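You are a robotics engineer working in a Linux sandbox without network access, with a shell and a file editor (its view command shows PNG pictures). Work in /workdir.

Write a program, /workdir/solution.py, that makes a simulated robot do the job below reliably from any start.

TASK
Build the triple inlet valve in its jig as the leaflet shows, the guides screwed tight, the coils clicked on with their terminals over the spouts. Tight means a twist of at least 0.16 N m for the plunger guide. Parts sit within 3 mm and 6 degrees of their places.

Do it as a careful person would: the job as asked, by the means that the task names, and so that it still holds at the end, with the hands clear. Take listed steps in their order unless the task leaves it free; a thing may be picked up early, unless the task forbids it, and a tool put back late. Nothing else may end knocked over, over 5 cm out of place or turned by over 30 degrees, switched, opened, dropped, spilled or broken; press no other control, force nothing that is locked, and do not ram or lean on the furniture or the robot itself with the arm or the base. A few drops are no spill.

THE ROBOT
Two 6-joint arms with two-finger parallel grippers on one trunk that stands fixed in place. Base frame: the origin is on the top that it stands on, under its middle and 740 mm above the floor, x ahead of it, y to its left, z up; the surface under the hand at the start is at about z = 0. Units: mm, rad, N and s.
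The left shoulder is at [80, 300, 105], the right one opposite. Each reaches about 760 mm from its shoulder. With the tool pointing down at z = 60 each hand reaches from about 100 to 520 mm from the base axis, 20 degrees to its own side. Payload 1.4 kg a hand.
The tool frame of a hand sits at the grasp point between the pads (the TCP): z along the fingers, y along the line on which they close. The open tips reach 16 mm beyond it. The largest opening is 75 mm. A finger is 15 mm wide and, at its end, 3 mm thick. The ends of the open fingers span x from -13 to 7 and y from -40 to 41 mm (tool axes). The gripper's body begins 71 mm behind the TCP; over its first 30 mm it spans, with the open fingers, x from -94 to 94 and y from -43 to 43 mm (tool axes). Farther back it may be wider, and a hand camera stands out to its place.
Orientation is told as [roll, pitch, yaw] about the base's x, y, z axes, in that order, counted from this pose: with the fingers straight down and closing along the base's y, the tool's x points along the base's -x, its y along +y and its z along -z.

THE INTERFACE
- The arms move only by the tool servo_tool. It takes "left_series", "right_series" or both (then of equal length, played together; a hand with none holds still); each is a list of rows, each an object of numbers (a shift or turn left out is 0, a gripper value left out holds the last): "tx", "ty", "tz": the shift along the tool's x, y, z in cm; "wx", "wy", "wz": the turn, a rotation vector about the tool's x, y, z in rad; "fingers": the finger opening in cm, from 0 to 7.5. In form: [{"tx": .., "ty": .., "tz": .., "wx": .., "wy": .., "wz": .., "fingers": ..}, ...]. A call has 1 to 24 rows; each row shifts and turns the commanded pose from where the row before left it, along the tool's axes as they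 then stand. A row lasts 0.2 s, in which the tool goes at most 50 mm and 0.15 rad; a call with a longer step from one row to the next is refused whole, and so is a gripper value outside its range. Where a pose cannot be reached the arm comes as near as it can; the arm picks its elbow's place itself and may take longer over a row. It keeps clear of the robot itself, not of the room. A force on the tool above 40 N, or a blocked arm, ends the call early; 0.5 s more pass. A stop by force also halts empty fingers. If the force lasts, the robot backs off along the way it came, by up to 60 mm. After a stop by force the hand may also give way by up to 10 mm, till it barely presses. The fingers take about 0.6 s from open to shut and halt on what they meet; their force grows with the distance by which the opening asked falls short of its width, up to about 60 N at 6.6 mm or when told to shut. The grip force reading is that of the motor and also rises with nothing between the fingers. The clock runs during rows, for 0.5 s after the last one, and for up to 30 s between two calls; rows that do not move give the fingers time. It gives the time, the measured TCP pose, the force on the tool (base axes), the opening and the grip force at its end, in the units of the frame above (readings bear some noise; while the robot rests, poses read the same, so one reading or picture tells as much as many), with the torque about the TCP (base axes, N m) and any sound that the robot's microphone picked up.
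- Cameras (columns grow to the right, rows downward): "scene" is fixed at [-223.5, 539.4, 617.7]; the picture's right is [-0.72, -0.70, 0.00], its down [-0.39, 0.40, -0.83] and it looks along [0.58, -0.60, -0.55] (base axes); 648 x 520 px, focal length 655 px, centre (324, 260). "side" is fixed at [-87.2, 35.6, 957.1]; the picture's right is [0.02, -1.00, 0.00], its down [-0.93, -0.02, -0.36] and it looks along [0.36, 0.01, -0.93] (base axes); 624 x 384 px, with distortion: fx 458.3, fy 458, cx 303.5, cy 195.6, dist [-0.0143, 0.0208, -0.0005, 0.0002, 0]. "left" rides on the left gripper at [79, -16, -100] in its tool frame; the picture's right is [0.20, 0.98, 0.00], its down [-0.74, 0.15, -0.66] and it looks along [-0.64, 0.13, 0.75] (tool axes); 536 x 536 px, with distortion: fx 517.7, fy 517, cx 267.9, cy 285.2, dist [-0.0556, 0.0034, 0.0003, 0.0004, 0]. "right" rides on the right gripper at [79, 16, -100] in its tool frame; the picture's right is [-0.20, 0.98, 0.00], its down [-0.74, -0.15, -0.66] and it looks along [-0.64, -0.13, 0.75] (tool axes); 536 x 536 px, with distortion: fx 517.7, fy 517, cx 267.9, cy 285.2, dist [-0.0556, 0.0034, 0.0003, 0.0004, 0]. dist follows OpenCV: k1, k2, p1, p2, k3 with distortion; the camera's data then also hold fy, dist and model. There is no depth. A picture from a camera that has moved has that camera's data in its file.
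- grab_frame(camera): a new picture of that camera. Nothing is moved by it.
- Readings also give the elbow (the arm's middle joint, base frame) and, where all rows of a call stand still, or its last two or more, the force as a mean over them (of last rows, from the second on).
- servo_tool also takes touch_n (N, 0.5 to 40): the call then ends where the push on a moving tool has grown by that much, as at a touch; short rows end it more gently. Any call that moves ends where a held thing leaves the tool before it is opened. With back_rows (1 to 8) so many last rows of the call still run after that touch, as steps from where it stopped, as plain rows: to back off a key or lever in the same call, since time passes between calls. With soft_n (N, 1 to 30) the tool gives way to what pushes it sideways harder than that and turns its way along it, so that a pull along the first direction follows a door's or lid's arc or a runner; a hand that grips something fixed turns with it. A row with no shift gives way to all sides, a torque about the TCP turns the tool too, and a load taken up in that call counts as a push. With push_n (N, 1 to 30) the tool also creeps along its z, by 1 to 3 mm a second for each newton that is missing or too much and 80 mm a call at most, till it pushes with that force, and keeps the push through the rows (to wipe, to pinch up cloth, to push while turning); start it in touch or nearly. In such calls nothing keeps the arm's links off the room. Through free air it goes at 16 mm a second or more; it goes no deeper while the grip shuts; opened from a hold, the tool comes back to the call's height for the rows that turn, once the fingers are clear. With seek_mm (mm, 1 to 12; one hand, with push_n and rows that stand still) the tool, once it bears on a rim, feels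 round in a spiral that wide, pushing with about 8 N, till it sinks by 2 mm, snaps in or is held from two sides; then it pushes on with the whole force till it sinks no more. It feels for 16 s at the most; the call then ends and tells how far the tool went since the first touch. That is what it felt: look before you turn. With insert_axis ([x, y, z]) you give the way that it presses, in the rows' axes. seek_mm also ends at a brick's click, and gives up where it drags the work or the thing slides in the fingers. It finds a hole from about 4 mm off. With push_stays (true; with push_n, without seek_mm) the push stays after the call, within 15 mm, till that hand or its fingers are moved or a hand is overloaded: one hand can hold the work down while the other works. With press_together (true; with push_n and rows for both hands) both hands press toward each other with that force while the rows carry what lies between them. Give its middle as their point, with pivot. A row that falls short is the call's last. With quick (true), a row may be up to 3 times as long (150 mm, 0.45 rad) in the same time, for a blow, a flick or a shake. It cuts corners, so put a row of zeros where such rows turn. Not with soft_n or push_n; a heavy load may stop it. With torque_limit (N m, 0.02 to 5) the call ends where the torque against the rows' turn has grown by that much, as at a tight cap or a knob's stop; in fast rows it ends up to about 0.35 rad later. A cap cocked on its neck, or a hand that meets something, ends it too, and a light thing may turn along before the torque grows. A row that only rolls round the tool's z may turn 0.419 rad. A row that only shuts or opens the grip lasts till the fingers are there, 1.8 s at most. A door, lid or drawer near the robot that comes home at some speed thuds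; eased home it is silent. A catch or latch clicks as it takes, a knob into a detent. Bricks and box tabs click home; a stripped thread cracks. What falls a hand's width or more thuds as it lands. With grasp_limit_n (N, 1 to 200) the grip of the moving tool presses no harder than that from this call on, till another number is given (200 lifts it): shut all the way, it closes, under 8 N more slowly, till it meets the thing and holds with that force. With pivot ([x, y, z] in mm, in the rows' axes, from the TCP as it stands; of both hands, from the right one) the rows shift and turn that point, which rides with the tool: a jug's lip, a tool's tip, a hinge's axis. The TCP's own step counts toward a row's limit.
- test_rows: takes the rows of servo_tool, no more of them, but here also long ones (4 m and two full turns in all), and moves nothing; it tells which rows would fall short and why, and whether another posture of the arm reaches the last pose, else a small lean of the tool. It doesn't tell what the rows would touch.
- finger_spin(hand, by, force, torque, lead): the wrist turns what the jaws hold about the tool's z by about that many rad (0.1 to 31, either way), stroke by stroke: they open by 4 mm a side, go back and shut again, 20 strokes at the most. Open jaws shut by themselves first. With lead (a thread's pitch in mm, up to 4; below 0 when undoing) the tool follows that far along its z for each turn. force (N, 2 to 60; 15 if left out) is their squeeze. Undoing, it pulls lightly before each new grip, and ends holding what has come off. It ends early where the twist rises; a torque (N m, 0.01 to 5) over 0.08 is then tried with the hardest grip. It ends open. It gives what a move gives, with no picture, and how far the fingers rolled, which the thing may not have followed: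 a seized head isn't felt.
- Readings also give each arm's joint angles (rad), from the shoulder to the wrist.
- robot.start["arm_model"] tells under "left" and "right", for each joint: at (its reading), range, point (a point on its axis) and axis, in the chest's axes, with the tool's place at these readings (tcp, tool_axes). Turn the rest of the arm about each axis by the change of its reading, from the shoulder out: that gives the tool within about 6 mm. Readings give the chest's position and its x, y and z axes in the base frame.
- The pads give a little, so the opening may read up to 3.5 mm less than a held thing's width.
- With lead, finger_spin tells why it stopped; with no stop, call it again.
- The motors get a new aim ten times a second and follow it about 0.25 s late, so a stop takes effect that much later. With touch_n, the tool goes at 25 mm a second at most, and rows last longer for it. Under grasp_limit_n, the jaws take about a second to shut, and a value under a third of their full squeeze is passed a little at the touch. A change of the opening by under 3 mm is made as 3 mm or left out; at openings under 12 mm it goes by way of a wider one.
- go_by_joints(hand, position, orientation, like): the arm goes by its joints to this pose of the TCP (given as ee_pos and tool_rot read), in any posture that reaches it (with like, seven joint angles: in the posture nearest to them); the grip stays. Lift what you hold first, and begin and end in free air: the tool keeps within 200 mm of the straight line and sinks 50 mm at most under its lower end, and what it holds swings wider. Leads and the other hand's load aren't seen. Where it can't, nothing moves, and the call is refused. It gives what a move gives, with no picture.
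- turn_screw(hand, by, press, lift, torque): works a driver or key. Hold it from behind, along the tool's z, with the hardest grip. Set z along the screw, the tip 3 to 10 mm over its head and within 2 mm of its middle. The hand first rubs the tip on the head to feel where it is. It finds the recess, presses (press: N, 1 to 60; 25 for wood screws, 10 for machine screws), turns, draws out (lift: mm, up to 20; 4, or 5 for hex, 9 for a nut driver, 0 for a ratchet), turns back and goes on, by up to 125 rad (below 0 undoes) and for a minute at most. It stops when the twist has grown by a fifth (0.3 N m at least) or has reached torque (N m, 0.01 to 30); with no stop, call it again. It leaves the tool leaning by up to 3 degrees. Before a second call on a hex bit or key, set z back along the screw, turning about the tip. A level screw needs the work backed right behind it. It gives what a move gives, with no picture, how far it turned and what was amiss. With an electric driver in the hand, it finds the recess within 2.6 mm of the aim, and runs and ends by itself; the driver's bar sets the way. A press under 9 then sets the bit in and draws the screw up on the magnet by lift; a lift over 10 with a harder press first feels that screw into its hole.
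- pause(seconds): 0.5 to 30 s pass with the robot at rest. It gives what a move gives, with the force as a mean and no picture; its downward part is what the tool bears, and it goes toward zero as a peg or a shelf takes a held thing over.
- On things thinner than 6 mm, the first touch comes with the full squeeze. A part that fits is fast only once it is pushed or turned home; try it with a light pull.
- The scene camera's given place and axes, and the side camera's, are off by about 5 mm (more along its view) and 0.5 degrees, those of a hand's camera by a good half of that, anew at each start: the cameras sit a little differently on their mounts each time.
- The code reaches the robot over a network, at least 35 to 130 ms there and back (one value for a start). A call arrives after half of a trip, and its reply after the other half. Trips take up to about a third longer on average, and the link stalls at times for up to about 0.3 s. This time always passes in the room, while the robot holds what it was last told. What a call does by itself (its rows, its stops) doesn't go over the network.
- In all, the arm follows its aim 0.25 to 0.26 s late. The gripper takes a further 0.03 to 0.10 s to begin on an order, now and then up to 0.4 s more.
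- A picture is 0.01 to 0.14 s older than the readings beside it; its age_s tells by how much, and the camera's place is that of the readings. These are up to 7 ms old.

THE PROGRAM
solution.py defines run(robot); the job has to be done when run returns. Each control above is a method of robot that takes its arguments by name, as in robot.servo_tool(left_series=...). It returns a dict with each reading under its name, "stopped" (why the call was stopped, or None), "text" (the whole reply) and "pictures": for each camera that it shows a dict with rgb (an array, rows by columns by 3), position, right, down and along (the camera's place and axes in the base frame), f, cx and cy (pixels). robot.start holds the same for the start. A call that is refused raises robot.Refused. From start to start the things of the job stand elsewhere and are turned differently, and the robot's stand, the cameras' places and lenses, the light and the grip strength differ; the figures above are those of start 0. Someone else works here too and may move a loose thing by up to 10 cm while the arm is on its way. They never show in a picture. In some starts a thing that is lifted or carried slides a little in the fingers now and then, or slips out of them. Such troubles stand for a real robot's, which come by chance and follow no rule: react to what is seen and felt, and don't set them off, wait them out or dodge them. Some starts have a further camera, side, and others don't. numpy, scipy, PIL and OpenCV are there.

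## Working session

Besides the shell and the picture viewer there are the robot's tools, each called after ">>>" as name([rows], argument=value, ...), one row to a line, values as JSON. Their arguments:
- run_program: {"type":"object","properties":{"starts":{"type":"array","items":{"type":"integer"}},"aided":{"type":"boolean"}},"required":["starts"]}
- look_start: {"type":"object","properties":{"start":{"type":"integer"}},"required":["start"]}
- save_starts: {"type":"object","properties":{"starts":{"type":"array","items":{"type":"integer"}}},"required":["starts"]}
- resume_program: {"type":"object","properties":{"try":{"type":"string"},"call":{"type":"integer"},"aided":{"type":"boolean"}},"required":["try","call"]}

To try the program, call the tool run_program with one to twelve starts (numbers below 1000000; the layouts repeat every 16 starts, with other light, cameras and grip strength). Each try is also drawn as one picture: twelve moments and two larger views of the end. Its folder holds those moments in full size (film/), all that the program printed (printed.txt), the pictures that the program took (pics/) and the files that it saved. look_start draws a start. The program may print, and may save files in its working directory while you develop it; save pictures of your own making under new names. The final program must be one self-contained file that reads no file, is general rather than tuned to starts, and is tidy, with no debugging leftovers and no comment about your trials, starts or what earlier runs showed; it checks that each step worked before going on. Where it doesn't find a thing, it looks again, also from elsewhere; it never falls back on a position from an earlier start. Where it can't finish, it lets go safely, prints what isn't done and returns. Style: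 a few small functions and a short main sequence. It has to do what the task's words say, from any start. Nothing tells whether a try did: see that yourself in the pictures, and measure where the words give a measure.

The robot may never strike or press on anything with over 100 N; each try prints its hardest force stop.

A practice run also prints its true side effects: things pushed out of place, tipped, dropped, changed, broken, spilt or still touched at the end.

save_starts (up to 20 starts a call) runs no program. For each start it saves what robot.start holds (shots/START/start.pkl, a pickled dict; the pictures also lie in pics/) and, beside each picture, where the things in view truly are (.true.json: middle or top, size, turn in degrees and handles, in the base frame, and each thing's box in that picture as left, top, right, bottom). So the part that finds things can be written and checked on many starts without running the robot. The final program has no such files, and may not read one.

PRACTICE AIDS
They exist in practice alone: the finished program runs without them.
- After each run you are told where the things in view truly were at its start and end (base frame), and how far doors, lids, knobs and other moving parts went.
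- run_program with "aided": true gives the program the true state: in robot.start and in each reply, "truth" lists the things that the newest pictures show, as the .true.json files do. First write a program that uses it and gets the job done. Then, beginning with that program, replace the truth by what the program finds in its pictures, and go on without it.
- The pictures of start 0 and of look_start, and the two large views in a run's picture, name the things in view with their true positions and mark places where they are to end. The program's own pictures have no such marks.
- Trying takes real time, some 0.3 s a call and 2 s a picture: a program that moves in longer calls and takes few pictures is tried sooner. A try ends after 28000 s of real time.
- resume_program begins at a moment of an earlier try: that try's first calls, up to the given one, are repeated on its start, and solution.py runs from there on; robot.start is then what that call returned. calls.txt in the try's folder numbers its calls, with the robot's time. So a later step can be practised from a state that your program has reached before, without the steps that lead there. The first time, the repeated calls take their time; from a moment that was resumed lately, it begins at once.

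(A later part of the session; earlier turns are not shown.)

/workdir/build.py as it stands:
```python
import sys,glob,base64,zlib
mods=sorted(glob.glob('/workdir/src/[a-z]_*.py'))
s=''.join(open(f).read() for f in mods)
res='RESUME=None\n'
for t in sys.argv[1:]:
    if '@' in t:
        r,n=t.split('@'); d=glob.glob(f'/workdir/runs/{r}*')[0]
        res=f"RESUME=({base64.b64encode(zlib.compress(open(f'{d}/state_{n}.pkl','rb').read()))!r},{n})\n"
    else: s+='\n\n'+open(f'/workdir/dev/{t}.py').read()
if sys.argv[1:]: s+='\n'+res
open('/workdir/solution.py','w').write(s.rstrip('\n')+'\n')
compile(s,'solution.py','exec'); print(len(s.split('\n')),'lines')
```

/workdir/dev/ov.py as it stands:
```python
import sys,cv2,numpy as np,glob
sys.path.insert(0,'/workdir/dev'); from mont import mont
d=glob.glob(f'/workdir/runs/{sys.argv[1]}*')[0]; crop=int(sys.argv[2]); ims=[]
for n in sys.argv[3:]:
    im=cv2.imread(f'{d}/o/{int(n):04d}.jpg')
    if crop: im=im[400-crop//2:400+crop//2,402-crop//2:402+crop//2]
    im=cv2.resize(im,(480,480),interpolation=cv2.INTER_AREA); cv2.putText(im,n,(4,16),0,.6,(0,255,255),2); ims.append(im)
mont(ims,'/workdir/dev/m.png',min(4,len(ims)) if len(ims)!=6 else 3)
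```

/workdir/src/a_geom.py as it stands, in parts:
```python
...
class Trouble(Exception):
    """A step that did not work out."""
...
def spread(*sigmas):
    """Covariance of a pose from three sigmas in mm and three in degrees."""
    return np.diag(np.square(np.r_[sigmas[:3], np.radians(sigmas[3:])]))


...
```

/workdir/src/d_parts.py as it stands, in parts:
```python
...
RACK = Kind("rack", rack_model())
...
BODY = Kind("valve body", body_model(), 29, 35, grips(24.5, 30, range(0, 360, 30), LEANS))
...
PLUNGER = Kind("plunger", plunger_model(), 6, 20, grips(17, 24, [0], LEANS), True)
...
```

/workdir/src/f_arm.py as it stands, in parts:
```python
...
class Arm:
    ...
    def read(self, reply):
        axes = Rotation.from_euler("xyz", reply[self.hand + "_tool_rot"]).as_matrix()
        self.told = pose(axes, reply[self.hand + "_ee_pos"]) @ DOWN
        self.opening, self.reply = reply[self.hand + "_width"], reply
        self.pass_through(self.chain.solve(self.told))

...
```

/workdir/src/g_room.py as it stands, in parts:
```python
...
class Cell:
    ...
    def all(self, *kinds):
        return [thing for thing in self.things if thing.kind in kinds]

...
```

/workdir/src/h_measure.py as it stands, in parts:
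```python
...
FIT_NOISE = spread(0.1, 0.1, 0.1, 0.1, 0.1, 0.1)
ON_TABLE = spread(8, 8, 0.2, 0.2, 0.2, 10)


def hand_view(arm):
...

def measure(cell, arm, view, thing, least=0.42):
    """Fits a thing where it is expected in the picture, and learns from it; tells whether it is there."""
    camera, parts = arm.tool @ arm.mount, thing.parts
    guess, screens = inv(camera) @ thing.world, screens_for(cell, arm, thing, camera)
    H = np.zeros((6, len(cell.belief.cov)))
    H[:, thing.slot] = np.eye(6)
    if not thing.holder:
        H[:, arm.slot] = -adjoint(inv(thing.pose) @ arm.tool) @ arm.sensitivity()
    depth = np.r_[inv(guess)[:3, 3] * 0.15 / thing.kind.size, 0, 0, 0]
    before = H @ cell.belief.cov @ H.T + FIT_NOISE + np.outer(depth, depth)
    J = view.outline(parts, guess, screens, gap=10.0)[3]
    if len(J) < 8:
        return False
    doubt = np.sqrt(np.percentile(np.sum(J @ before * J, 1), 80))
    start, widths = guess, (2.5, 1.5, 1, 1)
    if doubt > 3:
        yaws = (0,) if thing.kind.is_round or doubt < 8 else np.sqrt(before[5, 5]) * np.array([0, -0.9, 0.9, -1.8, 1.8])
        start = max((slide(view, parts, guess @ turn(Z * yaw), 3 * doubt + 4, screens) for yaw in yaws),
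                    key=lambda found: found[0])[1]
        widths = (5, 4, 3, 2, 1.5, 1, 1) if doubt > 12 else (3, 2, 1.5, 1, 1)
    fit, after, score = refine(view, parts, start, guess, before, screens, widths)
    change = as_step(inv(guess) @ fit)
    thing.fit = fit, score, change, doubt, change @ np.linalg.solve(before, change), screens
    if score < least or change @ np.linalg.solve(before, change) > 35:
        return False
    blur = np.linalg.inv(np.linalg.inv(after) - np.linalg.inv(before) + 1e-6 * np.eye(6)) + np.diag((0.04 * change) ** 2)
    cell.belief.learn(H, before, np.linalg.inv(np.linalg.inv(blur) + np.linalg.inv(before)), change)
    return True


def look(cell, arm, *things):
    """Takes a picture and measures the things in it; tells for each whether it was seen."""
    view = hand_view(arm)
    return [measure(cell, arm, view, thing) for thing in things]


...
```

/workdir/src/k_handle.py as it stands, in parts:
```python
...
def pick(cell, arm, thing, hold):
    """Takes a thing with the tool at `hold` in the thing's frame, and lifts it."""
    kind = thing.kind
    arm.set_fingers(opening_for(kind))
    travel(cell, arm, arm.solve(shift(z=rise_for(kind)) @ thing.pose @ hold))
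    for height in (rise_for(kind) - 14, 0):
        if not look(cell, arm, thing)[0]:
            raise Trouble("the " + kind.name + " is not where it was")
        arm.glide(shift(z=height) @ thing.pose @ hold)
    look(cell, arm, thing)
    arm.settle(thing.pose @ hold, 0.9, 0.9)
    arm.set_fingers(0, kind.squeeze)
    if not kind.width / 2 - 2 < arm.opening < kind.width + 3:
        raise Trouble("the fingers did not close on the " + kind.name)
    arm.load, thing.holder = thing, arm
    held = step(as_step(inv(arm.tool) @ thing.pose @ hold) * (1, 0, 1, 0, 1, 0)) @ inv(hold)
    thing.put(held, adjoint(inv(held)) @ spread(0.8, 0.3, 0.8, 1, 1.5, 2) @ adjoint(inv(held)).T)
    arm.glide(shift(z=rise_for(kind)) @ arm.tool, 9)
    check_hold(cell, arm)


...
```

View /workdir/start0/pics/000_scene.png

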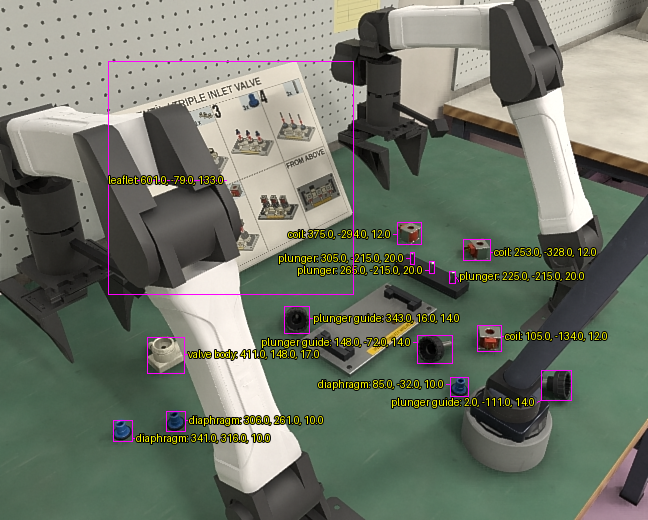

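```bash
cd /workdir && cat dev/shapes.py dev/mont.py; tail -60 runs/011_start9/log.txt; ls runs/011_start9 runs/011_start9/o
```

```text
from lib import *
JIG=dict(w=50.,l=100.,h=8.,sx=41.,sy=91.,sr=4.,c0=76.,c1=87.,cw=30.,ch=10.,b0=65.,bx=18.,k=3.,kz=3.,px=-24.,py=-26.,pr=4.5,ph=14.,l0=-48.,l1=-36.,ly=50.,
  rx=15.,ry=-165.,rw=17.,rl=60.,rh=20.)
def jig(p):
    globals().update({'_'+k:v for k,v in p.items()}); top=_h+_ch
    m=model(box((-_w,_w),(-_l,_l),(0,_h)),box((_l0,_l1),(-_ly,_ly),(_h-1,_h+.05)))
    for s in (1,-1):
        m+=model(Block([(x,s*y,z) for x in(-_cw,_cw) for y,z in((_c0,_h),(_c1,_h),(_c1,top),(_c0+_k,top),(_c0,top-_kz))]))
        for t in (1,-1):
            m+=model(Block([(t*x,s*y,z) for y in(_b0,_c0) for x,z in((_bx,_h),(_cw,_h),(_cw,top),(_bx+_k,top),(_bx,top-_kz))]))
            m+=placed(shift(t*_sx,s*_sy,_h),model(rod(_sr,-1,.2)))
    return m+placed(shift(_px,_py,_h),model(rod(_pr,0,_ph)))
POLY={'right':[[(0,536),(0,385),(85,290),(130,222),(143,222),(158,255),(175,485),(265,480),(290,536)],[(536,536),(468,536),(412,220),(412,172),(430,172),(470,220),(536,268)]],
'left':[[(0,536),(0,295),(75,238),(126,180),(142,182),(138,230),(80,536)],[(536,536),(265,536),(292,488),(372,488),(390,260),(403,230),(420,232),(465,297),(536,385)]]}
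def openview(e):
    v=View(e['pic'])
    for p in POLY[e['h']]: cv2.fillPoly(v.screened,[np.int32(p)],1)
    v.screened=cv2.dilate(v.screened,np.ones((11,11))); return v
def G(p): globals().update({'_'+k:v for k,v in p.items()})
SIDE=turn(Y*90*DEG)
BODY=dict(w=16.,l=75.,h=10.,pitch=54.,ro=15.,ri=12.,top=34.,floor=26.,dot=3.,rn=14.5,zt=25.,sz=13.,sr=5.,s0=28.,s1=36.,sb=6.,se=4.5,iy=27.,iz=17.,ir=12.,i0=10.,i1=39.,it=13.,im=24.,red=9.,mr=10.,mz=12.)
def body(p):
    G(p); m=model(box((-_w,_w),(-_l,_l),(0,_h)))
    for y in (-_pitch,0,_pitch):
        m+=placed(shift(0,y,0),model(Lathe([(0,_h),(_rn,_h),(_rn,_zt),(_ro,_zt),(_ro,_top-1.5),(_ro-1.5,_top),(_ri,_top),(_ri,_floor),(0,_floor)],[6]),rod(_dot,_floor-1,_floor+.1,[2])))
        m+=placed(shift(0,y,_sz)@inv(SIDE),model(Lathe([(0,14),(_sr,14),(_sr,_s0),(_sb,_s0),(_se,_s1),(0,_s1)],[3,4])))
    m+=placed(shift(0,_iy,_iz)@SIDE,model(Lathe([(0,_i0),(_ir,_i0),(_ir,_im),(_it,_im),(_it,_i1),(0,_i1)],[1,4]),rod(_red,_i1-1,_i1+.1,[2])))
    return m+placed(shift(0,0,_mz)@turn(X*90*DEG),model(Lathe([(0,-54),(_mr,-54),(_mr,54),(0,54)],[])))
DIA=dict(r=11.,h=3.,f=9.,fh=4.5,b=6.,top=19.,ri=3.3,zi=16.5,rf=5.,z0=.5)
def dia(p):
    G(p); return model(Lathe([(0,_z0),(_r,_z0),(_r,_h),(_f,_h),(_f,_fh),(_b,_fh),(_b,_top),(_rf,_top),(_ri,_zi),(_ri,8),(0,8)],[1,2,4,6,8]))
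COIL=dict(a=13.,b=13.,t=1.2,h=24.,hole=6.,r=12.,sw=10.,so=14.2,k=20.,kw=7.5,k0=7.,k1=17.,ty=3.5,t1=27.,tz0=9.,tz1=15.)
def coil(p):
    G(p)
    m=model(box((-_a,_a),(-_b,_b),(0,_t)),box((-_a,_a),(-_b,_b),(_h-_t,_h)),rod(_hole,_h-1,_h+.05,[2]),rod(_r,_t,_h-_t,[1]),box((-_k,-10),(-_kw,_kw),(_k0,_k1)))
    for s in (1,-1): m+=model(box((-_sw,_sw),(s*_b,s*_so),(0,_h-_t)),box((-_t1,-_k),(s*_ty-.4,s*_ty+.4),(_tz0,_tz1)))
    return m
GUIDE=dict(r=18.3,k=11.,r2=17.8,h=16.,n=10.,nh=25.,t=5.5,top=51.,ri=15.5,zi=10.,gz=47.,hole=7.)
def guide(p):
    G(p); return model(Lathe([(0,25),(_hole,25),(_hole,_zi),(_ri,_zi),(_ri,0),(_r,0),(_r,_k),(_r2,_k),(_r2,_h),(_n,_h),(_n,_nh),(_t,_nh),(_t,_gz),(_t,_top-.8),(_t-.8,_top),(0,_top)],[2,4,5,8,10,11,14]))
RACK=dict(w=17.,l=62.,h=18.,r=3.,top=35.,hole=3.7)
def rack(p):
    G(p); m=model(box((-_l,_l),(-_w,_w),(0,_h)))
    for x in (-40,0,40): m+=placed(shift(x),model(Lathe([(0,5),(_r,5),(_r,_top-.8),(_r-.8,_top),(0,_top)],[2]),rod(_hole,_h-1,_h+.05,[2])))
    return m
def acquire(L,i,parts,W,cov,reach=70,yaws=(-4,0,4),zs=(-6,0,6),pre=np.eye(4)):
    v=openview(L[i]); T0=inv(v.pose)@W
    best=max((slide(v,parts,T0@inv(pre)@shift(0,0,z)@turn(Z*a*DEG)@pre,reach) for a in yaws for z in zs),key=lambda x:x[0])
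    T,c,s=refine(v,parts,best[1],T0,cov,widths=(4,3,2,2))
    return dict(view=v,T=T,prior=T0,cov=cov,i=i)
JIG.update(w=49.55,l=99.4,h=8,sx=41,sy=91,sr=4.05,c0=75.8,c1=87.8,cw=28.8,ch=12,b0=66.8,bx=16.8,k=2.5,kz=2.6,px=-24,py=-27.5,pr=4.95,ph=11.6,l0=-48,l1=-36,ly=50)
RACK.update(w=17.8,l=62.3,h=16,r=3,hole=4)
BODY.update(w=15.9,h=10.3,pitch=55,ro=14.4,ri=11.8,floor=27,dot=3.45,rn=14.8,sz=7.5,sr=5.45,s0=30.8,s1=38.4,sb=6.15,se=4.9,iy=27.5,iz=15,ir=12.3,i0=9.2,i1=36.4,it=12.6,red=9,mr=9,mz=13.3)
FING=dict(f0=7.,b0=-3.,t0=2.5,zk=-12.,f1=7.5,tk=6.8,b1=-24.5,z2=-48.,f2=8.,f3=3.,g=3.,t2=24.,b2=-52.,g0=0.01,g1=0.02,g2=1.)
class Sil(Block):
    def __init__(s,c):
        s.corners=np.array(c,float); s.planes=ConvexHull(s.corners).equations
    def edges(s,eye,gap): return [along_line(s.corners[a],s.corners[b],gap) for a,b in s.use]
def fingers(p,w):
    G(p); m=[]
    A=[(_f0,_g0,16),(_f0,_t0,16),(_b0,_g0,16),(_b0,_t0,16)]; B=[(_f1,_g1,_zk),(_f1,_tk,_zk),(_b1,_g1,_zk),(_b1,3,_zk)]; C=[(_f2,_g,_z2),(_f3,_t2,_z2),(_b2,_g2,_z2),(_b2,10,_z2)]
    for s in (1,-1):
        a=Sil(np.array(A+B)*[1,s,1]); a.use=[(0,1),(0,2),(1,5),(2,6)]
        b=Sil(np.array(B+C)*[1,s,1]); b.use=[(1,5),(2,6)]
        m+=placed(shift(0,s*w/2),model(a,b))
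    return m
import sys, cv2, numpy as np
def mont(files,out,cols=3,scale=1.0,rot=False):
    ims=[]
    for f in files:
        im=cv2.imread(f) if isinstance(f,str) else f.copy()
        if rot: im=im[::-1,::-1].copy()
        im=cv2.resize(im,None,fx=scale,fy=scale,interpolation=cv2.INTER_AREA if scale<1 else cv2.INTER_CUBIC)
        if isinstance(f,str): cv2.putText(im,f.split('/')[-1][:-4],(4,14),0,.45,(0,255,255),1)
        ims.append(im)
    h=max(i.shape[0] for i in ims);w=max(i.shape[1] for i in ims)
    ims=[cv2.copyMakeBorder(i,0,h-i.shape[0],0,w-i.shape[1],0) for i in ims]
    while len(ims)%cols: ims.append(np.zeros_like(ims[0]))
    cv2.imwrite(out,np.vstack([np.hstack(ims[i:i+cols]) for i in range(0,len(ims),cols)]))
if __name__=='__main__':
    mont(sys.argv[4:],'/workdir/dev/m.png',int(sys.argv[1]),float(sys.argv[2]),sys.argv[3]=='r')
[ 174   159s]   see diaphragm ok s=0.74 d=2.1 m=8.9 (-1.9 1.1 0.9 -0.5 -0.6 -0.0)
[ 175   161s]   glide [300. -55.  89.] err (-0.1 0.4 0.7 0.3 -0.0 0.0) F [1.4, 0.5, 0.9]
[ 176   162s]   see plunger* ok s=0.71 d=1.2 m=0.1 (-0.2 -0.0 0.3 0.0 0.0 0.0)
[ 176   162s]   see jig ok s=0.78 d=2.2 m=1.4 (-0.0 0.5 -0.1 0.0 0.0 -0.1)
[ 176   162s]   see valve bod ok s=0.51 d=0.7 m=20.7 (0.4 0.8 -0.6 -0.1 -0.0 -0.1)
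[ 176   162s]   see diaphragm ok s=0.64 d=0.8 m=8.8 (-0.9 0.7 1.7 -0.2 -0.4 0.0)
[ 179   165s]   settle (-0.1 0.3 3.4 0.4 0.3 0.1) -> (-0.0 0.4 0.2 0.0 0.6 -0.9) 3
[ 180   165s]   see plunger* ok s=0.68 d=1.1 m=0.0 (-0.2 -0.0 0.2 0.0 0.0 0.0)
[ 180   165s]   see jig ok s=0.79 d=1.5 m=0.5 (-0.2 0.1 -0.1 -0.0 0.1 -0.0)
[ 180   166s]   see valve bod ok s=0.53 d=0.7 m=9.4 (0.0 0.6 -0.2 -0.0 -0.1 -0.1)
[ 180   166s]   see diaphragm ok s=0.70 d=0.7 m=2.9 (-1.2 0.4 2.4 -0.1 -0.4 -0.0)
[ 180   166s]   settle (-0.1 0.3 0.2 0.1 0.9 -0.9) -> (-0.1 0.3 0.2 0.1 0.9 -0.9) 0
[ 180   166s] CHECKPOINT above plunger
[ 181   167s]   glide [300. -55.  81.] err (0.4 -0.4 -0.3 -0.0 0.1 -0.5) F [4.0, 3.2, 0.4]
[ 181   167s]    height [ 0.29 -0.42  7.71]
[ 182   169s]   glide [300. -55.  75.] err (0.1 -0.7 1.3 -0.1 0.2 -0.4) F [1.3, 1.1, 1.4]
[ 182   169s]    height [ 0.03 -0.76  3.28]
[ 183   171s]   glide [300. -55.  70.] err (-0.1 -1.0 3.7 -0.1 0.2 -0.4) F [1.1, 1.7, 3.5]
[ 183   171s]    height [-0.23 -1.02  0.68]
[ 184   172s]   see plunger out of view
[ 184   172s]   see jig ok s=0.77 d=2.6 m=0.8 (-0.0 0.1 -0.2 0.0 0.0 -0.1)
[ 184   172s]   see valve bod ok s=0.53 d=0.8 m=7.0 (0.3 0.5 -0.2 -0.0 -0.0 -0.1)
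[ 184   172s]   see diaphragm ok s=0.71 d=0.7 m=4.5 (-0.7 -0.2 1.3 -0.1 -0.0 -0.0)
[ 184   172s] let_go right 30
[ 185   173s]    fingers 15 -> 15.4 0.2 crept [0.03 0.04 0.82]
[ 186   174s]    glide [299. -56. 104.] err (0.6 0.9 0.7 0.0 -0.0 0.1) F [-0.4, 0.2, -1.7]
[ 187   175s]   see jig ok s=0.80 d=2.4 m=0.5 (-0.4 0.2 0.1 -0.0 0.0 -0.0)
[ 187   175s]   see valve bod ok s=0.56 d=0.7 m=6.9 (-0.0 0.5 -0.2 -0.0 -0.1 -0.1)
[ 187   175s]   see diaphragm ok s=0.68 d=0.6 m=4.2 (-1.1 0.0 2.6 0.0 -0.1 0.0)
[ 187   175s]   see plunger ok s=0.64 d=6.3 m=1.1 (-0.0 0.2 2.1 -0.1 1.5 0.0)
[ 188   176s] TRUTH [('plunger', [305.0, -56.0, 59.0], -106.0, 0)]
[ 188   176s] CHECKPOINT plunger
[ 188   176s] fetch plunger@[ 315. -165.   20.]
[ 188   176s]  pick right plunger@[ 315. -165.   20.]
[ 189   177s]     fingers 21 -> 21.4 0.0 crept [ 0.2   0.02 -0.1 ]
[ 189   177s]   travel right [ 0.47 -1.46  1.66  1.21 -0.05  0.19]
[ 192   180s]     see plunger NO s=0.40 d=16.8 m=0.8 (-4.5 0.3 -0.1 -0.0 -0.1 0.0)
[ 192   180s]   !! TROUBLE in pick : the plunger is not where it was
[ 192   180s]  !! TROUBLE in fetch : the plunger is not where it was
[ 192   180s] Traceback (most recent call last):
  File "solution.py", line 1173, in run
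    arm,_=go(cell,p,seat,11,[jig,body,d],3); let_go(cell,arm,p.world,spread(1,1,2,3,3,1),30); look(cell,arm,jig,body,d,p); say_truth(cell,'plunger'); p.done=True
          ~~^^^^^^^^^^^^^^^^^^^^^^^^^^^^^^^
  File "solution.py", line 1143, in go
    arm,_,spin=fetch(cell,thing,[seat()],grip_costs(cell,thing,[seat()],entry+14,supports))
               ~~~~~^^^^^^^^^^^^^^^^^^^^^^^^^^^^^^^^^^^^^^^^^^^^^^^^^^^^^^^^^^^^^^^^^^^^^^^
  File "solution.py", line 1105, in g
    try: return f(*a,**k)
                ~^^^^^^^^
  File "solution.py", line 1015, in fetch
    pick(cell, arm, thing, kind.spins[here[0, side, hold].argmin()] @ kind.holds[hold])
    ~~~~^^^^^^^^^^^^^^^^^^^^^^^^^^^^^^^^^^^^^^^^^^^^^^^^^^^^^^^^^^^^^^^^^^^^^^^^^^^^^^^
  File "solution.py", line 1105, in g
    try: return f(*a,**k)
                ~^^^^^^^^
  File "solution.py", line 947, in pick
    raise Trouble("the " + kind.name + " is not where it was")
<run_path>.Trouble: the plunger is not where it was

[ 192   180s] CHECKPOINT end
runs/011_start9:
calls.txt
film
film.png
log.txt
o
pics
printed.txt
solution.py
state_117.pkl
state_124.pkl
state_153.pkl
state_160.pkl
state_180.pkl
state_188.pkl
state_192.pkl
state_63.pkl
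state_87.pkl
state_94.pkl

runs/011_start9/o:
0068.jpg
0068.pkl
0070.jpg
0070.pkl
0072.jpg
0072.pkl
0075.jpg
0075.pkl
0078.jpg
0078.pkl
0080.jpg
0080.pkl
0084.jpg
0084.pkl
0090.jpg
0090.pkl
0093.jpg
0093.pkl
0098.jpg
0098.pkl
0100.jpg
0100.pkl
0102.jpg
0102.pkl
0107.jpg
0107.pkl
0110.jpg
0110.pkl
0112.jpg
0112.pkl
0117.jpg
0117.pkl
0120.jpg
0120.pkl
0123.jpg
0123.pkl
0130.jpg
0130.pkl
0132.jpg
0132.pkl
0134.jpg
0134.pkl
0142.jpg
0142.pkl
0145.jpg
0145.pkl
0147.jpg
0147.pkl
0152.jpg
0152.pkl
0156.jpg
0156.pkl
0159.jpg
0159.pkl
0164.jpg
0164.pkl
0166.jpg
0166.pkl
0168.jpg
0168.pkl
0171.jpg
0171.pkl
0174.jpg
0174.pkl
0176.jpg
0176.pkl
0180.jpg
0180.pkl
0184.jpg
0184.pkl
0187.jpg
0187.pkl
0192.jpg
0192.pkl
```

```bash
cd /workdir && python3 - <<'E'
import re
p='src/h_measure.py'; s=open(p).read()
s=s.replace("def measure(cell, arm, view, thing, least=0.42):","def measure(cell, arm, view, thing):").replace("if score < least or","if score < LEAST_SCORE.get(thing.kind, 0.42) or")
s=s.replace("ON_TABLE = spread(8, 8, 0.2, 0.2, 0.2, 10)\n","ON_TABLE = spread(8, 8, 0.2, 0.2, 0.2, 10)\nLEAST_SCORE = {BODY: 0.28, PLUNGER: 0.3}\n")
open(p,'w').write(s)
p='src/k_handle.py'; s=open(p).read()
s=s.replace("""        if not look(cell, arm, thing)[0]:
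            raise Trouble("the " + kind.name + " is not where it was")""","""        if not look(cell, arm, *cell.all(RACK) * (kind is PLUNGER), thing)[-1]:
            raise Trouble("the " + kind.name + " is not where it was")""")
open(p,'w').write(s)
E
python3 build.py x_log x_mech 011@188
```

```text
1183 lines
```

>>> resume_program(try="011_start9", call=188, aided=true)

```text
start 9: the program ran to its end; ended at 533 s after 135 calls; force stops 0; side effects: none; picture: runs/012_start9/film.png
truly, at the start (base frame, mm): valve body middle [456.0, 186.0, 17.0], turned -20.0 degrees; diaphragm middle [199.0, 27.0, 10.0], turned -116.0 degrees; plunger middle [275.0, -165.0, 20.0], turned -90.0 degrees; diaphragm middle [383.0, -58.0, 10.0], turned 122.0 degrees; plunger middle [315.0, -165.0, 20.0], turned -90.0 degrees; diaphragm middle [418.0, 9.0, 10.0], turned -103.0 degrees; plunger middle [355.0, -165.0, 20.0], turned -90.0 degrees; plunger guide middle [262.0, -380.0, 14.0], turned -96.0 degrees; coil middle [76.0, -64.0, 12.0], turned -6.0 degrees; plunger guide middle [439.0, -102.0, 14.0], turned -127.0 degrees; coil middle [179.0, -197.0, 12.0], turned 88.0 degrees; plunger guide middle [377.0, -281.0, 14.0], turned 129.0 degrees; coil middle [465.0, -164.0, 12.0], turned 1.0 degrees; leaflet middle [646.0, -111.0, 133.0], turned -97.0 degrees
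truly, at the end (base frame, mm): valve body middle [303.0, 1.0, 25.0], turned -90.0 degrees; diaphragm middle [305.0, -55.0, 44.0], turned -47.0 degrees; plunger middle [305.0, -55.0, 59.0], turned -106.0 degrees; diaphragm middle [304.0, 1.0, 44.0], turned -121.0 degrees; plunger middle [307.0, 32.0, 33.0], turned 132.0 degrees; diaphragm middle [304.0, 56.0, 44.0], turned -135.0 degrees; plunger middle [304.0, 56.0, 59.0], turned -30.0 degrees; plunger guide middle [275.0, 269.0, 26.0], turned -75.0 degrees; coil middle [76.0, -64.0, 12.0], turned -6.0 degrees; plunger guide middle [308.0, -410.0, 26.0], turned 95.0 degrees; coil middle [179.0, -197.0, 12.0], turned 88.0 degrees; plunger guide middle [427.0, -360.0, 26.0], turned 88.0 degrees; coil middle [465.0, -164.0, 12.0], turned 1.0 degrees; leaflet middle [646.0, -111.0, 133.0], turned -97.0 degrees
```

```bash
cd /workdir && cut -c1-170 runs/012_start9/log.txt
```

```text
[ 188   103s] CHECKPOINT plunger
[ 188   103s] fetch plunger@[ 315. -165.   20.]
[ 188   103s]  pick right plunger@[ 315. -165.   20.]
[ 189   104s]     fingers 21 -> 21.4 0.1 crept [ 0.17  0.13 -0.3 ]
[ 189   104s]   travel right [ 0.47 -1.46  1.66  1.21 -0.05  0.19]
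[ 192   107s]     see rack ok s=0.57 d=3.4 m=1.2 (0.2 -0.0 0.3 -0.0 -0.1 0.5)
[ 192   107s]     see plunger ok s=0.52 d=16.7 m=0.9 (-4.6 0.2 -0.0 0.0 -0.1 0.0)
[ 193   108s]     glide [ 309. -165.   58.] err (0.6 -0.2 0.6 0.0 0.2 0.1) F [2.8, 1.0, 0.9]
[ 194   108s]     see rack ok s=0.62 d=2.3 m=1.9 (0.1 -0.2 0.6 0.0 -0.1 0.2)
[ 194   108s]     see plunger ok s=0.32 d=1.5 m=0.4 (0.0 -0.2 0.3 -0.1 -0.0 -0.0)
[ 195   109s]     glide [ 309. -165.   39.] err (-0.6 0.3 -1.3 -0.1 0.1 0.2) F [0.4, 0.9, 1.3]
[ 196   110s]     see plunger ok s=0.57 d=2.3 m=0.4 (-0.7 -0.3 0.4 -0.1 0.1 -0.0)
[ 197   110s]     settle (-0.6 0.3 -1.3 0.0 0.1 0.2) -> (-0.1 0.2 0.1 0.1 -0.3 0.1) 1
[ 198   112s]     fingers 0 -> 5.3 21.4 crept [ 0.05  0.02 -0.1 ]
[ 199   113s]     glide [ 309. -165.   72.] err (-0.8 -0.0 -1.3 0.0 -0.1 0.0) F [0.5, 0.2, -2.0]
[ 200   114s]     see plunger* ok s=0.60 d=3.2 m=0.3 (-0.6 -0.1 0.1 0.0 0.2 -0.1)
[ 200   114s] travel right [ 0.88 -1.13  1.12  1.4   0.03 -0.17]
[ 203   118s]   see plunger* ok s=0.79 d=1.3 m=0.1 (-0.1 -0.0 0.2 0.1 -0.1 -0.1)
[ 203   119s]   see jig ok s=0.74 d=3.0 m=1.6 (0.4 0.9 -0.2 0.1 -0.1 -0.0)
[ 203   119s]   see valve bod ok s=0.44 d=0.6 m=12.4 (0.1 0.6 0.4 0.0 -0.1 -0.0)
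[ 203   119s]   see diaphragm NO s=0.35 d=1.5 m=0.7 (-0.2 -0.4 1.1 -0.0 -0.0 0.0)
[ 204   120s]   glide [300.  -2.  92.] err (-0.5 -0.8 -0.6 -0.1 0.1 -0.1) F [-1.4, -1.3, 1.0]
[ 205   121s]   see plunger* ok s=0.71 d=1.0 m=0.1 (-0.1 -0.1 0.1 0.0 0.0 -0.0)
[ 205   121s]   see jig ok s=0.73 d=1.8 m=5.1 (-0.2 1.0 -0.4 0.1 -0.0 0.1)
[ 205   121s]   see valve bod ok s=0.43 d=0.6 m=11.8 (-0.1 0.4 0.5 -0.1 -0.1 0.1)
[ 205   121s]   see diaphragm NO s=0.30 d=1.6 m=0.7 (-0.3 0.0 0.2 -0.1 -0.1 -0.0)
[ 210   125s]   settle (-0.6 -0.9 1.9 -0.1 0.1 -0.1) -> (-0.2 -0.2 -0.5 -0.4 0.4 -0.3) 5
[ 211   125s]   see plunger* ok s=0.71 d=1.0 m=0.1 (-0.1 -0.0 0.1 0.0 0.0 -0.0)
[ 211   125s]   see jig ok s=0.74 d=1.9 m=4.1 (-0.3 1.0 -0.2 0.2 0.0 0.1)
[ 211   125s]   see valve bod ok s=0.41 d=0.6 m=10.1 (-0.1 0.3 0.6 -0.0 -0.1 0.1)
[ 211   125s]   see diaphragm NO s=0.31 d=1.6 m=0.6 (-0.3 0.1 -0.1 -0.2 -0.1 0.0)
[ 211   126s]   settle (-0.2 -0.3 -0.5 -0.4 0.4 -0.3) -> (-0.2 -0.3 -0.5 -0.4 0.4 -0.3) 0
[ 211   126s] CHECKPOINT above plunger
[ 212   127s]   glide [300.  -2.  84.] err (0.3 -0.2 1.9 -0.0 0.1 -0.0) F [1.8, 3.2, 1.0]
[ 212   127s]    height [ 0.27 -0.2   9.86]
[ 213   129s]   glide [300.  -2.  78.] err (0.1 -0.9 3.7 -0.1 0.1 -0.0) F [2.0, 3.1, 3.7]
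[ 213   129s]    height [ 0.05 -0.97  5.65]
[ 214   131s]   glide [300.  -2.  73.] err (0.1 -0.9 6.5 0.1 -0.1 -0.0) F [2.1, 2.1, 7.0]
[ 214   131s]    height [ 0.18 -0.87  3.48]
[ 215   132s]   see plunger* ok s=0.63 d=1.1 m=0.0 (-0.0 0.0 0.0 0.0 0.0 -0.0)
[ 215   132s]   see jig ok s=0.70 d=2.2 m=9.3 (-0.7 1.3 -0.4 0.2 0.1 0.1)
[ 215   132s]   see valve bod ok s=0.38 d=0.7 m=13.7 (-0.4 0.4 0.3 -0.0 -0.1 0.1)
[ 215   132s]   see diaphragm NO s=0.21 d=1.7 m=2.4 (-0.5 0.4 -0.4 0.3 0.1 0.0)
[ 215   132s] let_go right 30
[ 216   135s]    fingers 15 -> 15.4 0.0 crept [0.32 0.45 2.91]
[ 217   137s]    glide [300.  -3. 113.] err (1.3 2.2 0.8 0.4 -0.3 0.0) F [-3.2, -3.0, -1.4]
[ 218   137s]   see jig ok s=0.76 d=2.4 m=8.2 (-1.1 1.7 0.0 0.2 0.1 0.1)
[ 218   138s]   see valve bod ok s=0.33 d=0.6 m=12.0 (-0.5 0.2 -0.1 -0.1 -0.1 0.2)
[ 218   138s]   see diaphragm NO s=0.22 d=1.4 m=2.4 (-0.2 0.7 -1.3 -0.1 -0.2 -0.0)
[ 218   138s]   see plunger NO s=0.29 d=6.5 m=1.4 (-0.1 -1.0 -0.5 1.6 -0.5 0.0)
[ 219   139s] TRUTH [('plunger', [305.0, -55.0, 59.0], -106.0, 0), ('plunger', [307.0, 32.0, 33.0], 132.0, 87)]
[ 219   139s] CHECKPOINT plunger
[ 219   139s] fetch plunger@[ 355. -165.   20.]
[ 219   139s]  pick right plunger@[ 355. -165.   20.]
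[ 220   139s]     fingers 21 -> 21.4 0.0 crept [0.44 0.55 1.1 ]
[ 220   139s]   travel right [ 0.42 -1.32  1.5   1.23 -0.04  0.14]
[ 223   142s]     see rack ok s=0.67 d=3.2 m=1.0 (0.0 -0.4 0.4 -0.1 -0.1 0.1)
[ 223   142s]     see plunger ok s=0.50 d=16.6 m=0.7 (-4.3 -0.3 0.0 -0.0 -0.1 0.0)
[ 224   143s]     glide [ 350. -166.   58.] err (0.4 -0.0 -0.4 -0.0 0.0 -0.1) F [1.6, 1.6, 1.1]
[ 225   143s]     see rack ok s=0.64 d=2.2 m=0.7 (0.2 -0.2 0.3 -0.0 -0.1 0.0)
[ 225   143s]     see plunger ok s=0.41 d=1.6 m=0.0 (-0.0 -0.0 0.1 -0.1 -0.0 0.0)
[ 226   144s]     glide [ 349. -166.   39.] err (-0.0 -0.4 0.2 0.1 -0.0 -0.1) F [0.1, -0.7, 1.3]
[ 227   145s]     see plunger ok s=0.52 d=2.4 m=0.2 (-0.6 -0.2 0.2 -0.0 0.1 -0.0)
[ 227   145s]     settle (0.1 -0.4 0.2 0.1 -0.1 -0.1) -> (0.1 -0.4 0.2 0.1 -0.1 -0.1) 0
[ 228   146s]     fingers 0 -> 5.3 21.4 crept [0.42 0.19 0.21]
[ 229   148s]     glide [ 350. -166.   72.] err (0.6 0.6 0.6 0.0 -0.1 0.0) F [-0.6, -1.0, -2.0]
[ 230   148s]     see plunger* ok s=0.68 d=3.1 m=0.3 (-0.6 -0.2 0.2 -0.0 0.3 -0.1)
[ 230   148s] travel right [ 0.98 -0.89  0.75  1.56  0.03 -0.34]
[ 233   153s]   see plunger* ok s=0.54 d=1.2 m=0.2 (0.0 0.1 -0.0 0.2 -0.1 -0.1)
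[ 233   153s]   see jig ok s=0.81 d=2.9 m=1.3 (0.3 0.9 -0.3 0.1 -0.1 0.0)
[ 233   153s]   see valve bod ok s=0.46 d=0.7 m=9.9 (-0.0 0.4 0.8 0.1 -0.0 0.0)
[ 233   153s]   see diaphragm ok s=0.64 d=2.4 m=1.1 (-0.3 -0.6 1.2 0.4 -0.2 0.0)
[ 234   154s]   glide [298.  55.  93.] err (0.5 0.9 0.1 0.1 -0.0 -0.0) F [4.0, 3.8, 1.0]
[ 235   155s]   see plunger* ok s=0.62 d=1.0 m=0.1 (0.1 0.1 -0.1 0.1 -0.0 -0.1)
[ 235   155s]   see jig ok s=0.82 d=2.1 m=1.9 (0.2 0.9 0.2 0.2 -0.1 0.0)
[ 235   155s]   see valve bod ok s=0.43 d=0.8 m=16.1 (-0.0 0.4 1.0 0.1 -0.0 0.0)
[ 235   155s]   see diaphragm ok s=0.64 d=0.9 m=1.1 (-0.4 -0.7 1.4 0.2 -0.2 -0.0)
[ 237   157s]   settle (0.5 1.0 2.6 -0.0 0.2 -0.1) -> (0.0 0.2 0.2 -0.4 0.5 -0.1) 2
[ 238   158s]   see plunger* ok s=0.65 d=0.9 m=0.0 (-0.0 -0.0 0.0 0.0 0.0 -0.0)
[ 238   158s]   see jig ok s=0.82 d=1.3 m=1.9 (0.2 0.6 -0.1 0.1 -0.0 0.0)
[ 238   158s]   see valve bod ok s=0.43 d=0.7 m=7.8 (0.1 0.3 0.6 0.1 -0.0 0.1)
[ 238   158s]   see diaphragm ok s=0.63 d=0.8 m=1.3 (-0.3 -0.7 1.0 0.3 -0.1 -0.0)
[ 238   158s]   settle (0.0 0.2 0.2 -0.7 0.6 -0.1) -> (0.0 0.2 0.2 -0.7 0.6 -0.1) 0
[ 238   158s] CHECKPOINT above plunger
[ 239   160s]   glide [298.  55.  85.] err (0.2 0.3 0.2 0.1 0.1 -0.1) F [3.2, 4.6, 1.4]
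[ 239   160s]    height [0.18 0.33 8.16]
[ 240   161s]   glide [298.  55.  79.] err (0.5 0.7 2.7 0.2 0.0 -0.1) F [2.6, 2.0, 0.9]
[ 240   161s]    height [0.54 0.8  4.67]
[ 241   163s]   glide [298.  55.  74.] err (0.6 0.7 2.6 0.1 0.1 -0.1) F [2.3, 2.8, 3.5]
[ 241   163s]    height [ 0.58  0.72 -0.44]
[ 242   164s]   see plunger* ok s=0.76 d=1.1 m=0.0 (-0.0 -0.0 0.0 0.0 -0.0 -0.0)
[ 242   164s]   see jig ok s=0.81 d=2.4 m=1.2 (0.5 0.7 -0.1 0.1 -0.1 -0.0)
[ 242   164s]   see valve bod ok s=0.43 d=0.8 m=7.7 (0.3 0.3 0.4 0.1 -0.1 0.1)
[ 242   164s]   see diaphragm ok s=0.64 d=0.8 m=2.4 (-0.1 -0.8 1.0 0.1 -0.1 -0.0)
[ 242   164s] let_go right 30
[ 243   166s]    fingers 15 -> 15.4 0.1 crept [0.   0.01 0.2 ]
[ 244   167s]    glide [299.  56. 106.] err (0.1 0.9 -0.2 0.3 -0.2 0.0) F [-2.6, -4.2, -2.4]
[ 245   168s]   see jig ok s=0.81 d=2.4 m=1.1 (0.2 0.9 -0.1 0.1 -0.0 0.0)
[ 245   168s]   see valve bod ok s=0.45 d=0.7 m=6.5 (-0.1 0.2 0.7 0.1 -0.0 -0.0)
[ 245   168s]   see diaphragm ok s=0.64 d=0.7 m=1.7 (-0.5 -0.9 1.8 0.1 -0.0 0.0)
[ 245   169s]   see plunger ok s=0.67 d=6.5 m=0.5 (0.1 0.3 1.2 0.3 1.1 0.0)
[ 246   169s] TRUTH [('plunger', [305.0, -55.0, 59.0], -106.0, 0), ('plunger', [307.0, 32.0, 33.0], 132.0, 87), ('plunger', [304.0, 56.0, 59.0], -30.0, 0)]
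[ 246   169s] CHECKPOINT guide
[ 246   169s] stand_up plunger guide@[ 262. -378.   20.]
[ 246   170s]  fetch plunger guide@[ 262. -378.   20.]
[ 246   170s]   pick right plunger guide@[ 262. -378.   20.]
[ 247   171s]      fingers 52 -> 52.3 0.1 crept [-0.06 -0.07  0.7 ]
[ 247   171s]    travel right [-0.46 -1.7   1.9   1.38 -0.03  1.2 ]
[ 250   176s]      see plunger g ok s=0.60 d=24.8 m=7.6 (2.1 -5.8 -2.7 -0.2 -0.3 0.5)
[ 251   177s]      glide [ 259. -364.   62.] err (-0.8 0.5 -1.7 0.3 0.5 -0.2) F [0.9, 0.8, 1.6]
[ 252   177s]      see plunger g ok s=0.56 d=2.8 m=6.1 (0.9 -1.3 -2.0 -0.2 -0.1 -0.1)
[ 253   178s]      glide [ 258. -364.   28.] err (-0.7 0.7 -1.6 0.3 0.3 -0.0) F [0.7, -0.2, 1.5]
[ 254   179s]      see plunger g ok s=0.49 d=3.5 m=4.2 (0.8 -1.0 -1.4 -0.2 -0.1 -0.0)
[ 255   180s]      settle (-0.5 1.1 -1.5 0.3 0.3 -0.0) -> (-0.1 -0.1 0.4 -0.2 -0.1 -0.1) 1
[ 256   181s]      fingers 0 -> 36.4 24.4 crept [-0.1   0.14 -0.14]
[ 257   184s]      glide [ 258. -364.   76.] err (-0.2 0.4 -0.1 0.0 0.1 -0.0) F [-0.4, -0.2, -2.0]
[ 258   185s]      see plunger g* ok s=0.53 d=3.3 m=2.6 (1.0 -0.5 -1.1 -0.3 -1.0 0.4)
[ 258   185s]   set_down right
[ 258   185s]    travel right [-0.39 -1.67  1.89  1.39 -0.05 -1.19]
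[ 261   190s]      see plunger g* ok s=0.51 d=1.0 m=0.4 (0.3 -0.1 -0.5 -0.0 0.0 0.0)
[ 261   190s]      see jig out of view
[ 262   192s]      glide [ 236. -426.   37.] err (-0.7 0.7 -1.0 0.1 0.5 0.2) F [1.7, -0.3, 1.6]
[ 263   194s]      glide [ 236. -426.   28.] err (-0.2 0.4 -0.1 -0.1 0.1 0.2) F [0.4, 0.5, 1.7]
[ 263   194s]    let_go right 47.818346658
[ 264   195s]       fingers 46 -> 46.4 0.1 crept [-0.24  0.09  0.2 ]
[ 265   197s]       glide [ 236. -425.   76.] err (-1.1 0.3 0.2 0.0 0.1 0.0) F [-0.2, 0.6, -2.5]
[ 265   197s]   pick right plunger guide@[ 247. -415.   20.]
[ 266   198s]      fingers 52 -> 52.4 0.0 crept [0.41 0.27 0.17]
[ 266   198s]    travel right [-0.09 -1.32  1.76  1.57 -0.49 -0.79]
[ 269   200s]      see plunger g ok s=0.61 d=12.7 m=7.1 (-2.3 -2.1 -2.8 0.2 -0.3 3.9)
[ 270   201s]      glide [ 240. -425.   62.] err (-0.4 1.4 0.4 -0.0 -0.2 -0.2) F [2.1, 0.1, -0.7]
[ 271   202s]      see plunger g ok s=0.59 d=2.3 m=7.4 (0.7 0.1 -2.7 0.2 -0.2 0.1)
[ 272   203s]      glide [ 240. -425.   28.] err (0.9 0.8 0.2 -0.0 -0.0 -0.0) F [0.7, -0.9, 1.6]
[ 273   203s]      see plunger g ok s=0.55 d=2.6 m=7.8 (0.6 0.1 -2.2 0.1 -0.3 0.0)
[ 274   204s]      settle (0.9 0.9 0.3 -0.1 0.0 -0.1) -> (0.4 0.3 0.7 -0.1 0.0 -0.2) 1
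[ 275   205s]      fingers 0 -> 35.4 24.7 crept [-0.16  0.01  0.15]
[ 276   207s]      glide [ 240. -425.   77.] err (1.8 -0.0 -0.8 0.0 0.1 -0.0) F [0.6, -0.5, -1.7]
[ 277   208s]      see plunger g* ok s=0.55 d=3.8 m=3.2 (0.9 -0.2 -1.8 -0.0 -1.0 0.3)
[ 277   208s]  set_down right
[ 277   208s]   travel right [ 1.14 -0.73  0.77  0.74  0.31 -0.29]
[ 281   218s]     see plunger g* ok s=0.60 d=0.9 m=2.0 (0.0 -0.2 -1.2 -0.1 -0.2 0.1)
[ 281   218s]     see jig out of view
[ 282   220s]     glide [270. 268.  30.] err (0.3 0.7 3.6 0.1 -0.0 -0.0) F [0.3, -1.1, 0.7]
[ 283   221s]     glide [270. 268.  22.] err (0.3 0.6 2.3 0.1 -0.0 0.0) F [-0.2, 0.1, 1.8]
[ 283   221s]   let_go right 54.5
[ 284   222s]      fingers 46 -> 46.4 0.0 crept [-0.12 -0.05  0.5 ]
[ 285   223s]      glide [270. 269.  79.] err (0.2 1.9 -2.6 -0.2 0.1 0.0) F [-0.6, -0.7, -1.8]
[ 285   223s] CHECKPOINT guide
[ 285   223s] stand_up plunger guide@[ 440. -100.   20.]
[ 285   224s]  fetch plunger guide@[ 440. -100.   20.]
[ 285   224s]   pick right plunger guide@[ 440. -100.   20.]
[ 286   225s]      fingers 52 -> 52.4 0.0 crept [0.27 0.24 0.52]
[ 286   225s]    travel right [ 0.39 -1.32  1.64  0.57  0.35 -0.41]
[ 289   228s]      see plunger g ok s=0.58 d=31.0 m=1.0 (-0.5 -4.4 -0.9 -0.1 -0.1 1.8)
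[ 290   229s]      glide [443. -91.  62.] err (0.4 -1.1 -1.2 -0.2 0.2 -0.6) F [-0.4, 0.3, 1.6]
[ 291   230s]      see plunger g ok s=0.57 d=3.2 m=4.0 (0.3 -0.1 -0.7 -0.1 -0.0 -1.0)
[ 292   231s]      glide [443. -91.  28.] err (0.5 -1.4 -0.3 -0.2 0.3 -0.2) F [-0.5, -0.3, 1.9]
[ 293   232s]      see plunger g ok s=0.55 d=3.7 m=4.4 (1.7 -0.5 0.4 -0.0 0.1 -0.4)
[ 294   232s]      settle (1.2 -0.9 -0.4 -0.2 0.3 0.1) -> (0.6 0.6 0.3 0.2 0.4 0.4) 1
[ 295   233s]      fingers 0 -> 36.2 24.4 crept [0.74 0.33 0.53]
[ 296   235s]      glide [443. -90.  77.] err (-1.4 0.3 -1.2 0.0 0.2 0.1) F [0.5, 0.0, -1.6]
[ 297   236s]      see plunger g* ok s=0.47 d=4.3 m=2.2 (0.3 0.3 0.8 0.0 -0.9 -0.6)
[ 297   236s]  set_down right
[ 297   236s]   travel right [ 0.11 -1.48  1.98  1.18 -0.72 -1.45]
[ 300   241s]     see plunger g* ok s=0.53 d=1.1 m=0.3 (0.1 -0.0 -0.0 -0.1 -0.1 -0.1)
[ 300   242s]     see jig out of view
[ 301   243s]     glide [ 307. -415.   29.] err (-0.0 0.4 -0.3 0.3 0.4 -0.1) F [-0.1, 0.4, 1.9]
[ 302   245s]     glide [ 307. -415.   21.] err (-2.0 0.2 -0.5 0.3 0.8 -0.1) F [-0.1, -1.1, 3.2]
[ 302   245s]   let_go right 54.5
[ 303   245s]      fingers 46 -> 46.2 0.0 crept [-2.01 -0.15  0.68]
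[ 304   247s]      glide [ 303. -415.   75.] err (0.1 0.3 0.4 0.1 -0.5 0.1) F [0.0, 0.0, -2.0]
[ 304   247s] CHECKPOINT guide
[ 304   247s] stand_up plunger guide@[ 378. -283.   20.]
[ 304   247s]  fetch plunger guide@[ 378. -283.   20.]
[ 304   247s]   pick right plunger guide@[ 378. -283.   20.]
[ 305   248s]      fingers 52 -> 52.2 0.1 crept [0.04 0.   0.02]
[ 305   248s]    travel right [ 0.28 -1.56  1.86  0.92 -0.71  1.02]
[ 308   252s]      see plunger g ok s=0.53 d=31.5 m=2.4 (-1.3 5.7 -1.1 0.1 0.0 0.4)
[ 309   253s]      glide [ 380. -293.   62.] err (0.2 1.7 0.9 0.0 -0.2 0.3) F [2.0, 1.8, 1.4]
[ 310   253s]      see plunger g ok s=0.57 d=3.7 m=3.9 (0.5 -0.6 -0.6 0.0 -0.0 -0.1)
[ 311   254s]      glide [ 381. -293.   28.] err (-0.4 -0.0 1.2 -0.0 -0.0 0.1) F [0.1, 1.0, 1.3]
[ 312   255s]      see plunger g ok s=0.57 d=3.7 m=2.8 (0.1 0.8 0.5 -0.0 -0.0 0.0)
[ 313   256s]      settle (0.1 0.2 1.2 -0.0 -0.0 0.1) -> (-0.1 0.2 -0.0 0.0 -0.0 -0.1) 1
[ 314   257s]      fingers 0 -> 36.2 25.1 crept [-0.68  0.07 -0.18]
[ 315   259s]      glide [ 379. -293.   76.] err (-1.4 0.0 -1.5 -0.0 0.1 -0.0) F [-0.4, -0.6, -2.1]
[ 316   260s]      see plunger g* ok s=0.52 d=4.1 m=1.0 (0.1 0.3 0.1 0.2 -1.0 -0.2)
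[ 316   260s]  set_down right
[ 316   260s]   travel right [ 0.23 -1.03  1.38  1.43 -0.71 -1.29]
[ 319   266s]     see plunger g* ok s=0.54 d=1.1 m=0.2 (-0.3 0.1 -0.1 0.0 -0.1 -0.0)
[ 319   266s]     see jig out of view
[ 320   267s]     glide [ 419. -359.   32.] err (-1.4 -1.1 -0.1 -0.0 0.2 0.0) F [0.1, 0.3, 1.7]
[ 321   269s]     glide [ 419. -359.   23.] err (-0.1 -0.9 0.0 -0.1 0.2 -0.0) F [-0.3, -1.1, 1.3]
[ 321   269s]   let_go right 54.5
[ 322   270s]      fingers 46 -> 46.3 0.0 crept [-0.22 -0.05 -0.02]
[ 323   271s]      glide [ 419. -360.   78.] err (0.6 0.5 -0.7 0.0 -0.1 0.0) F [0.1, -0.5, -2.1]
[ 323   271s] CHECKPOINT end
```

View /workdir/runs/012_start9/film.png

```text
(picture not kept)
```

```bash
cd /workdir && python3 dev/ov.py 012 360 203 211 215 218 238 242 245 258
```

```text
(no output)
```

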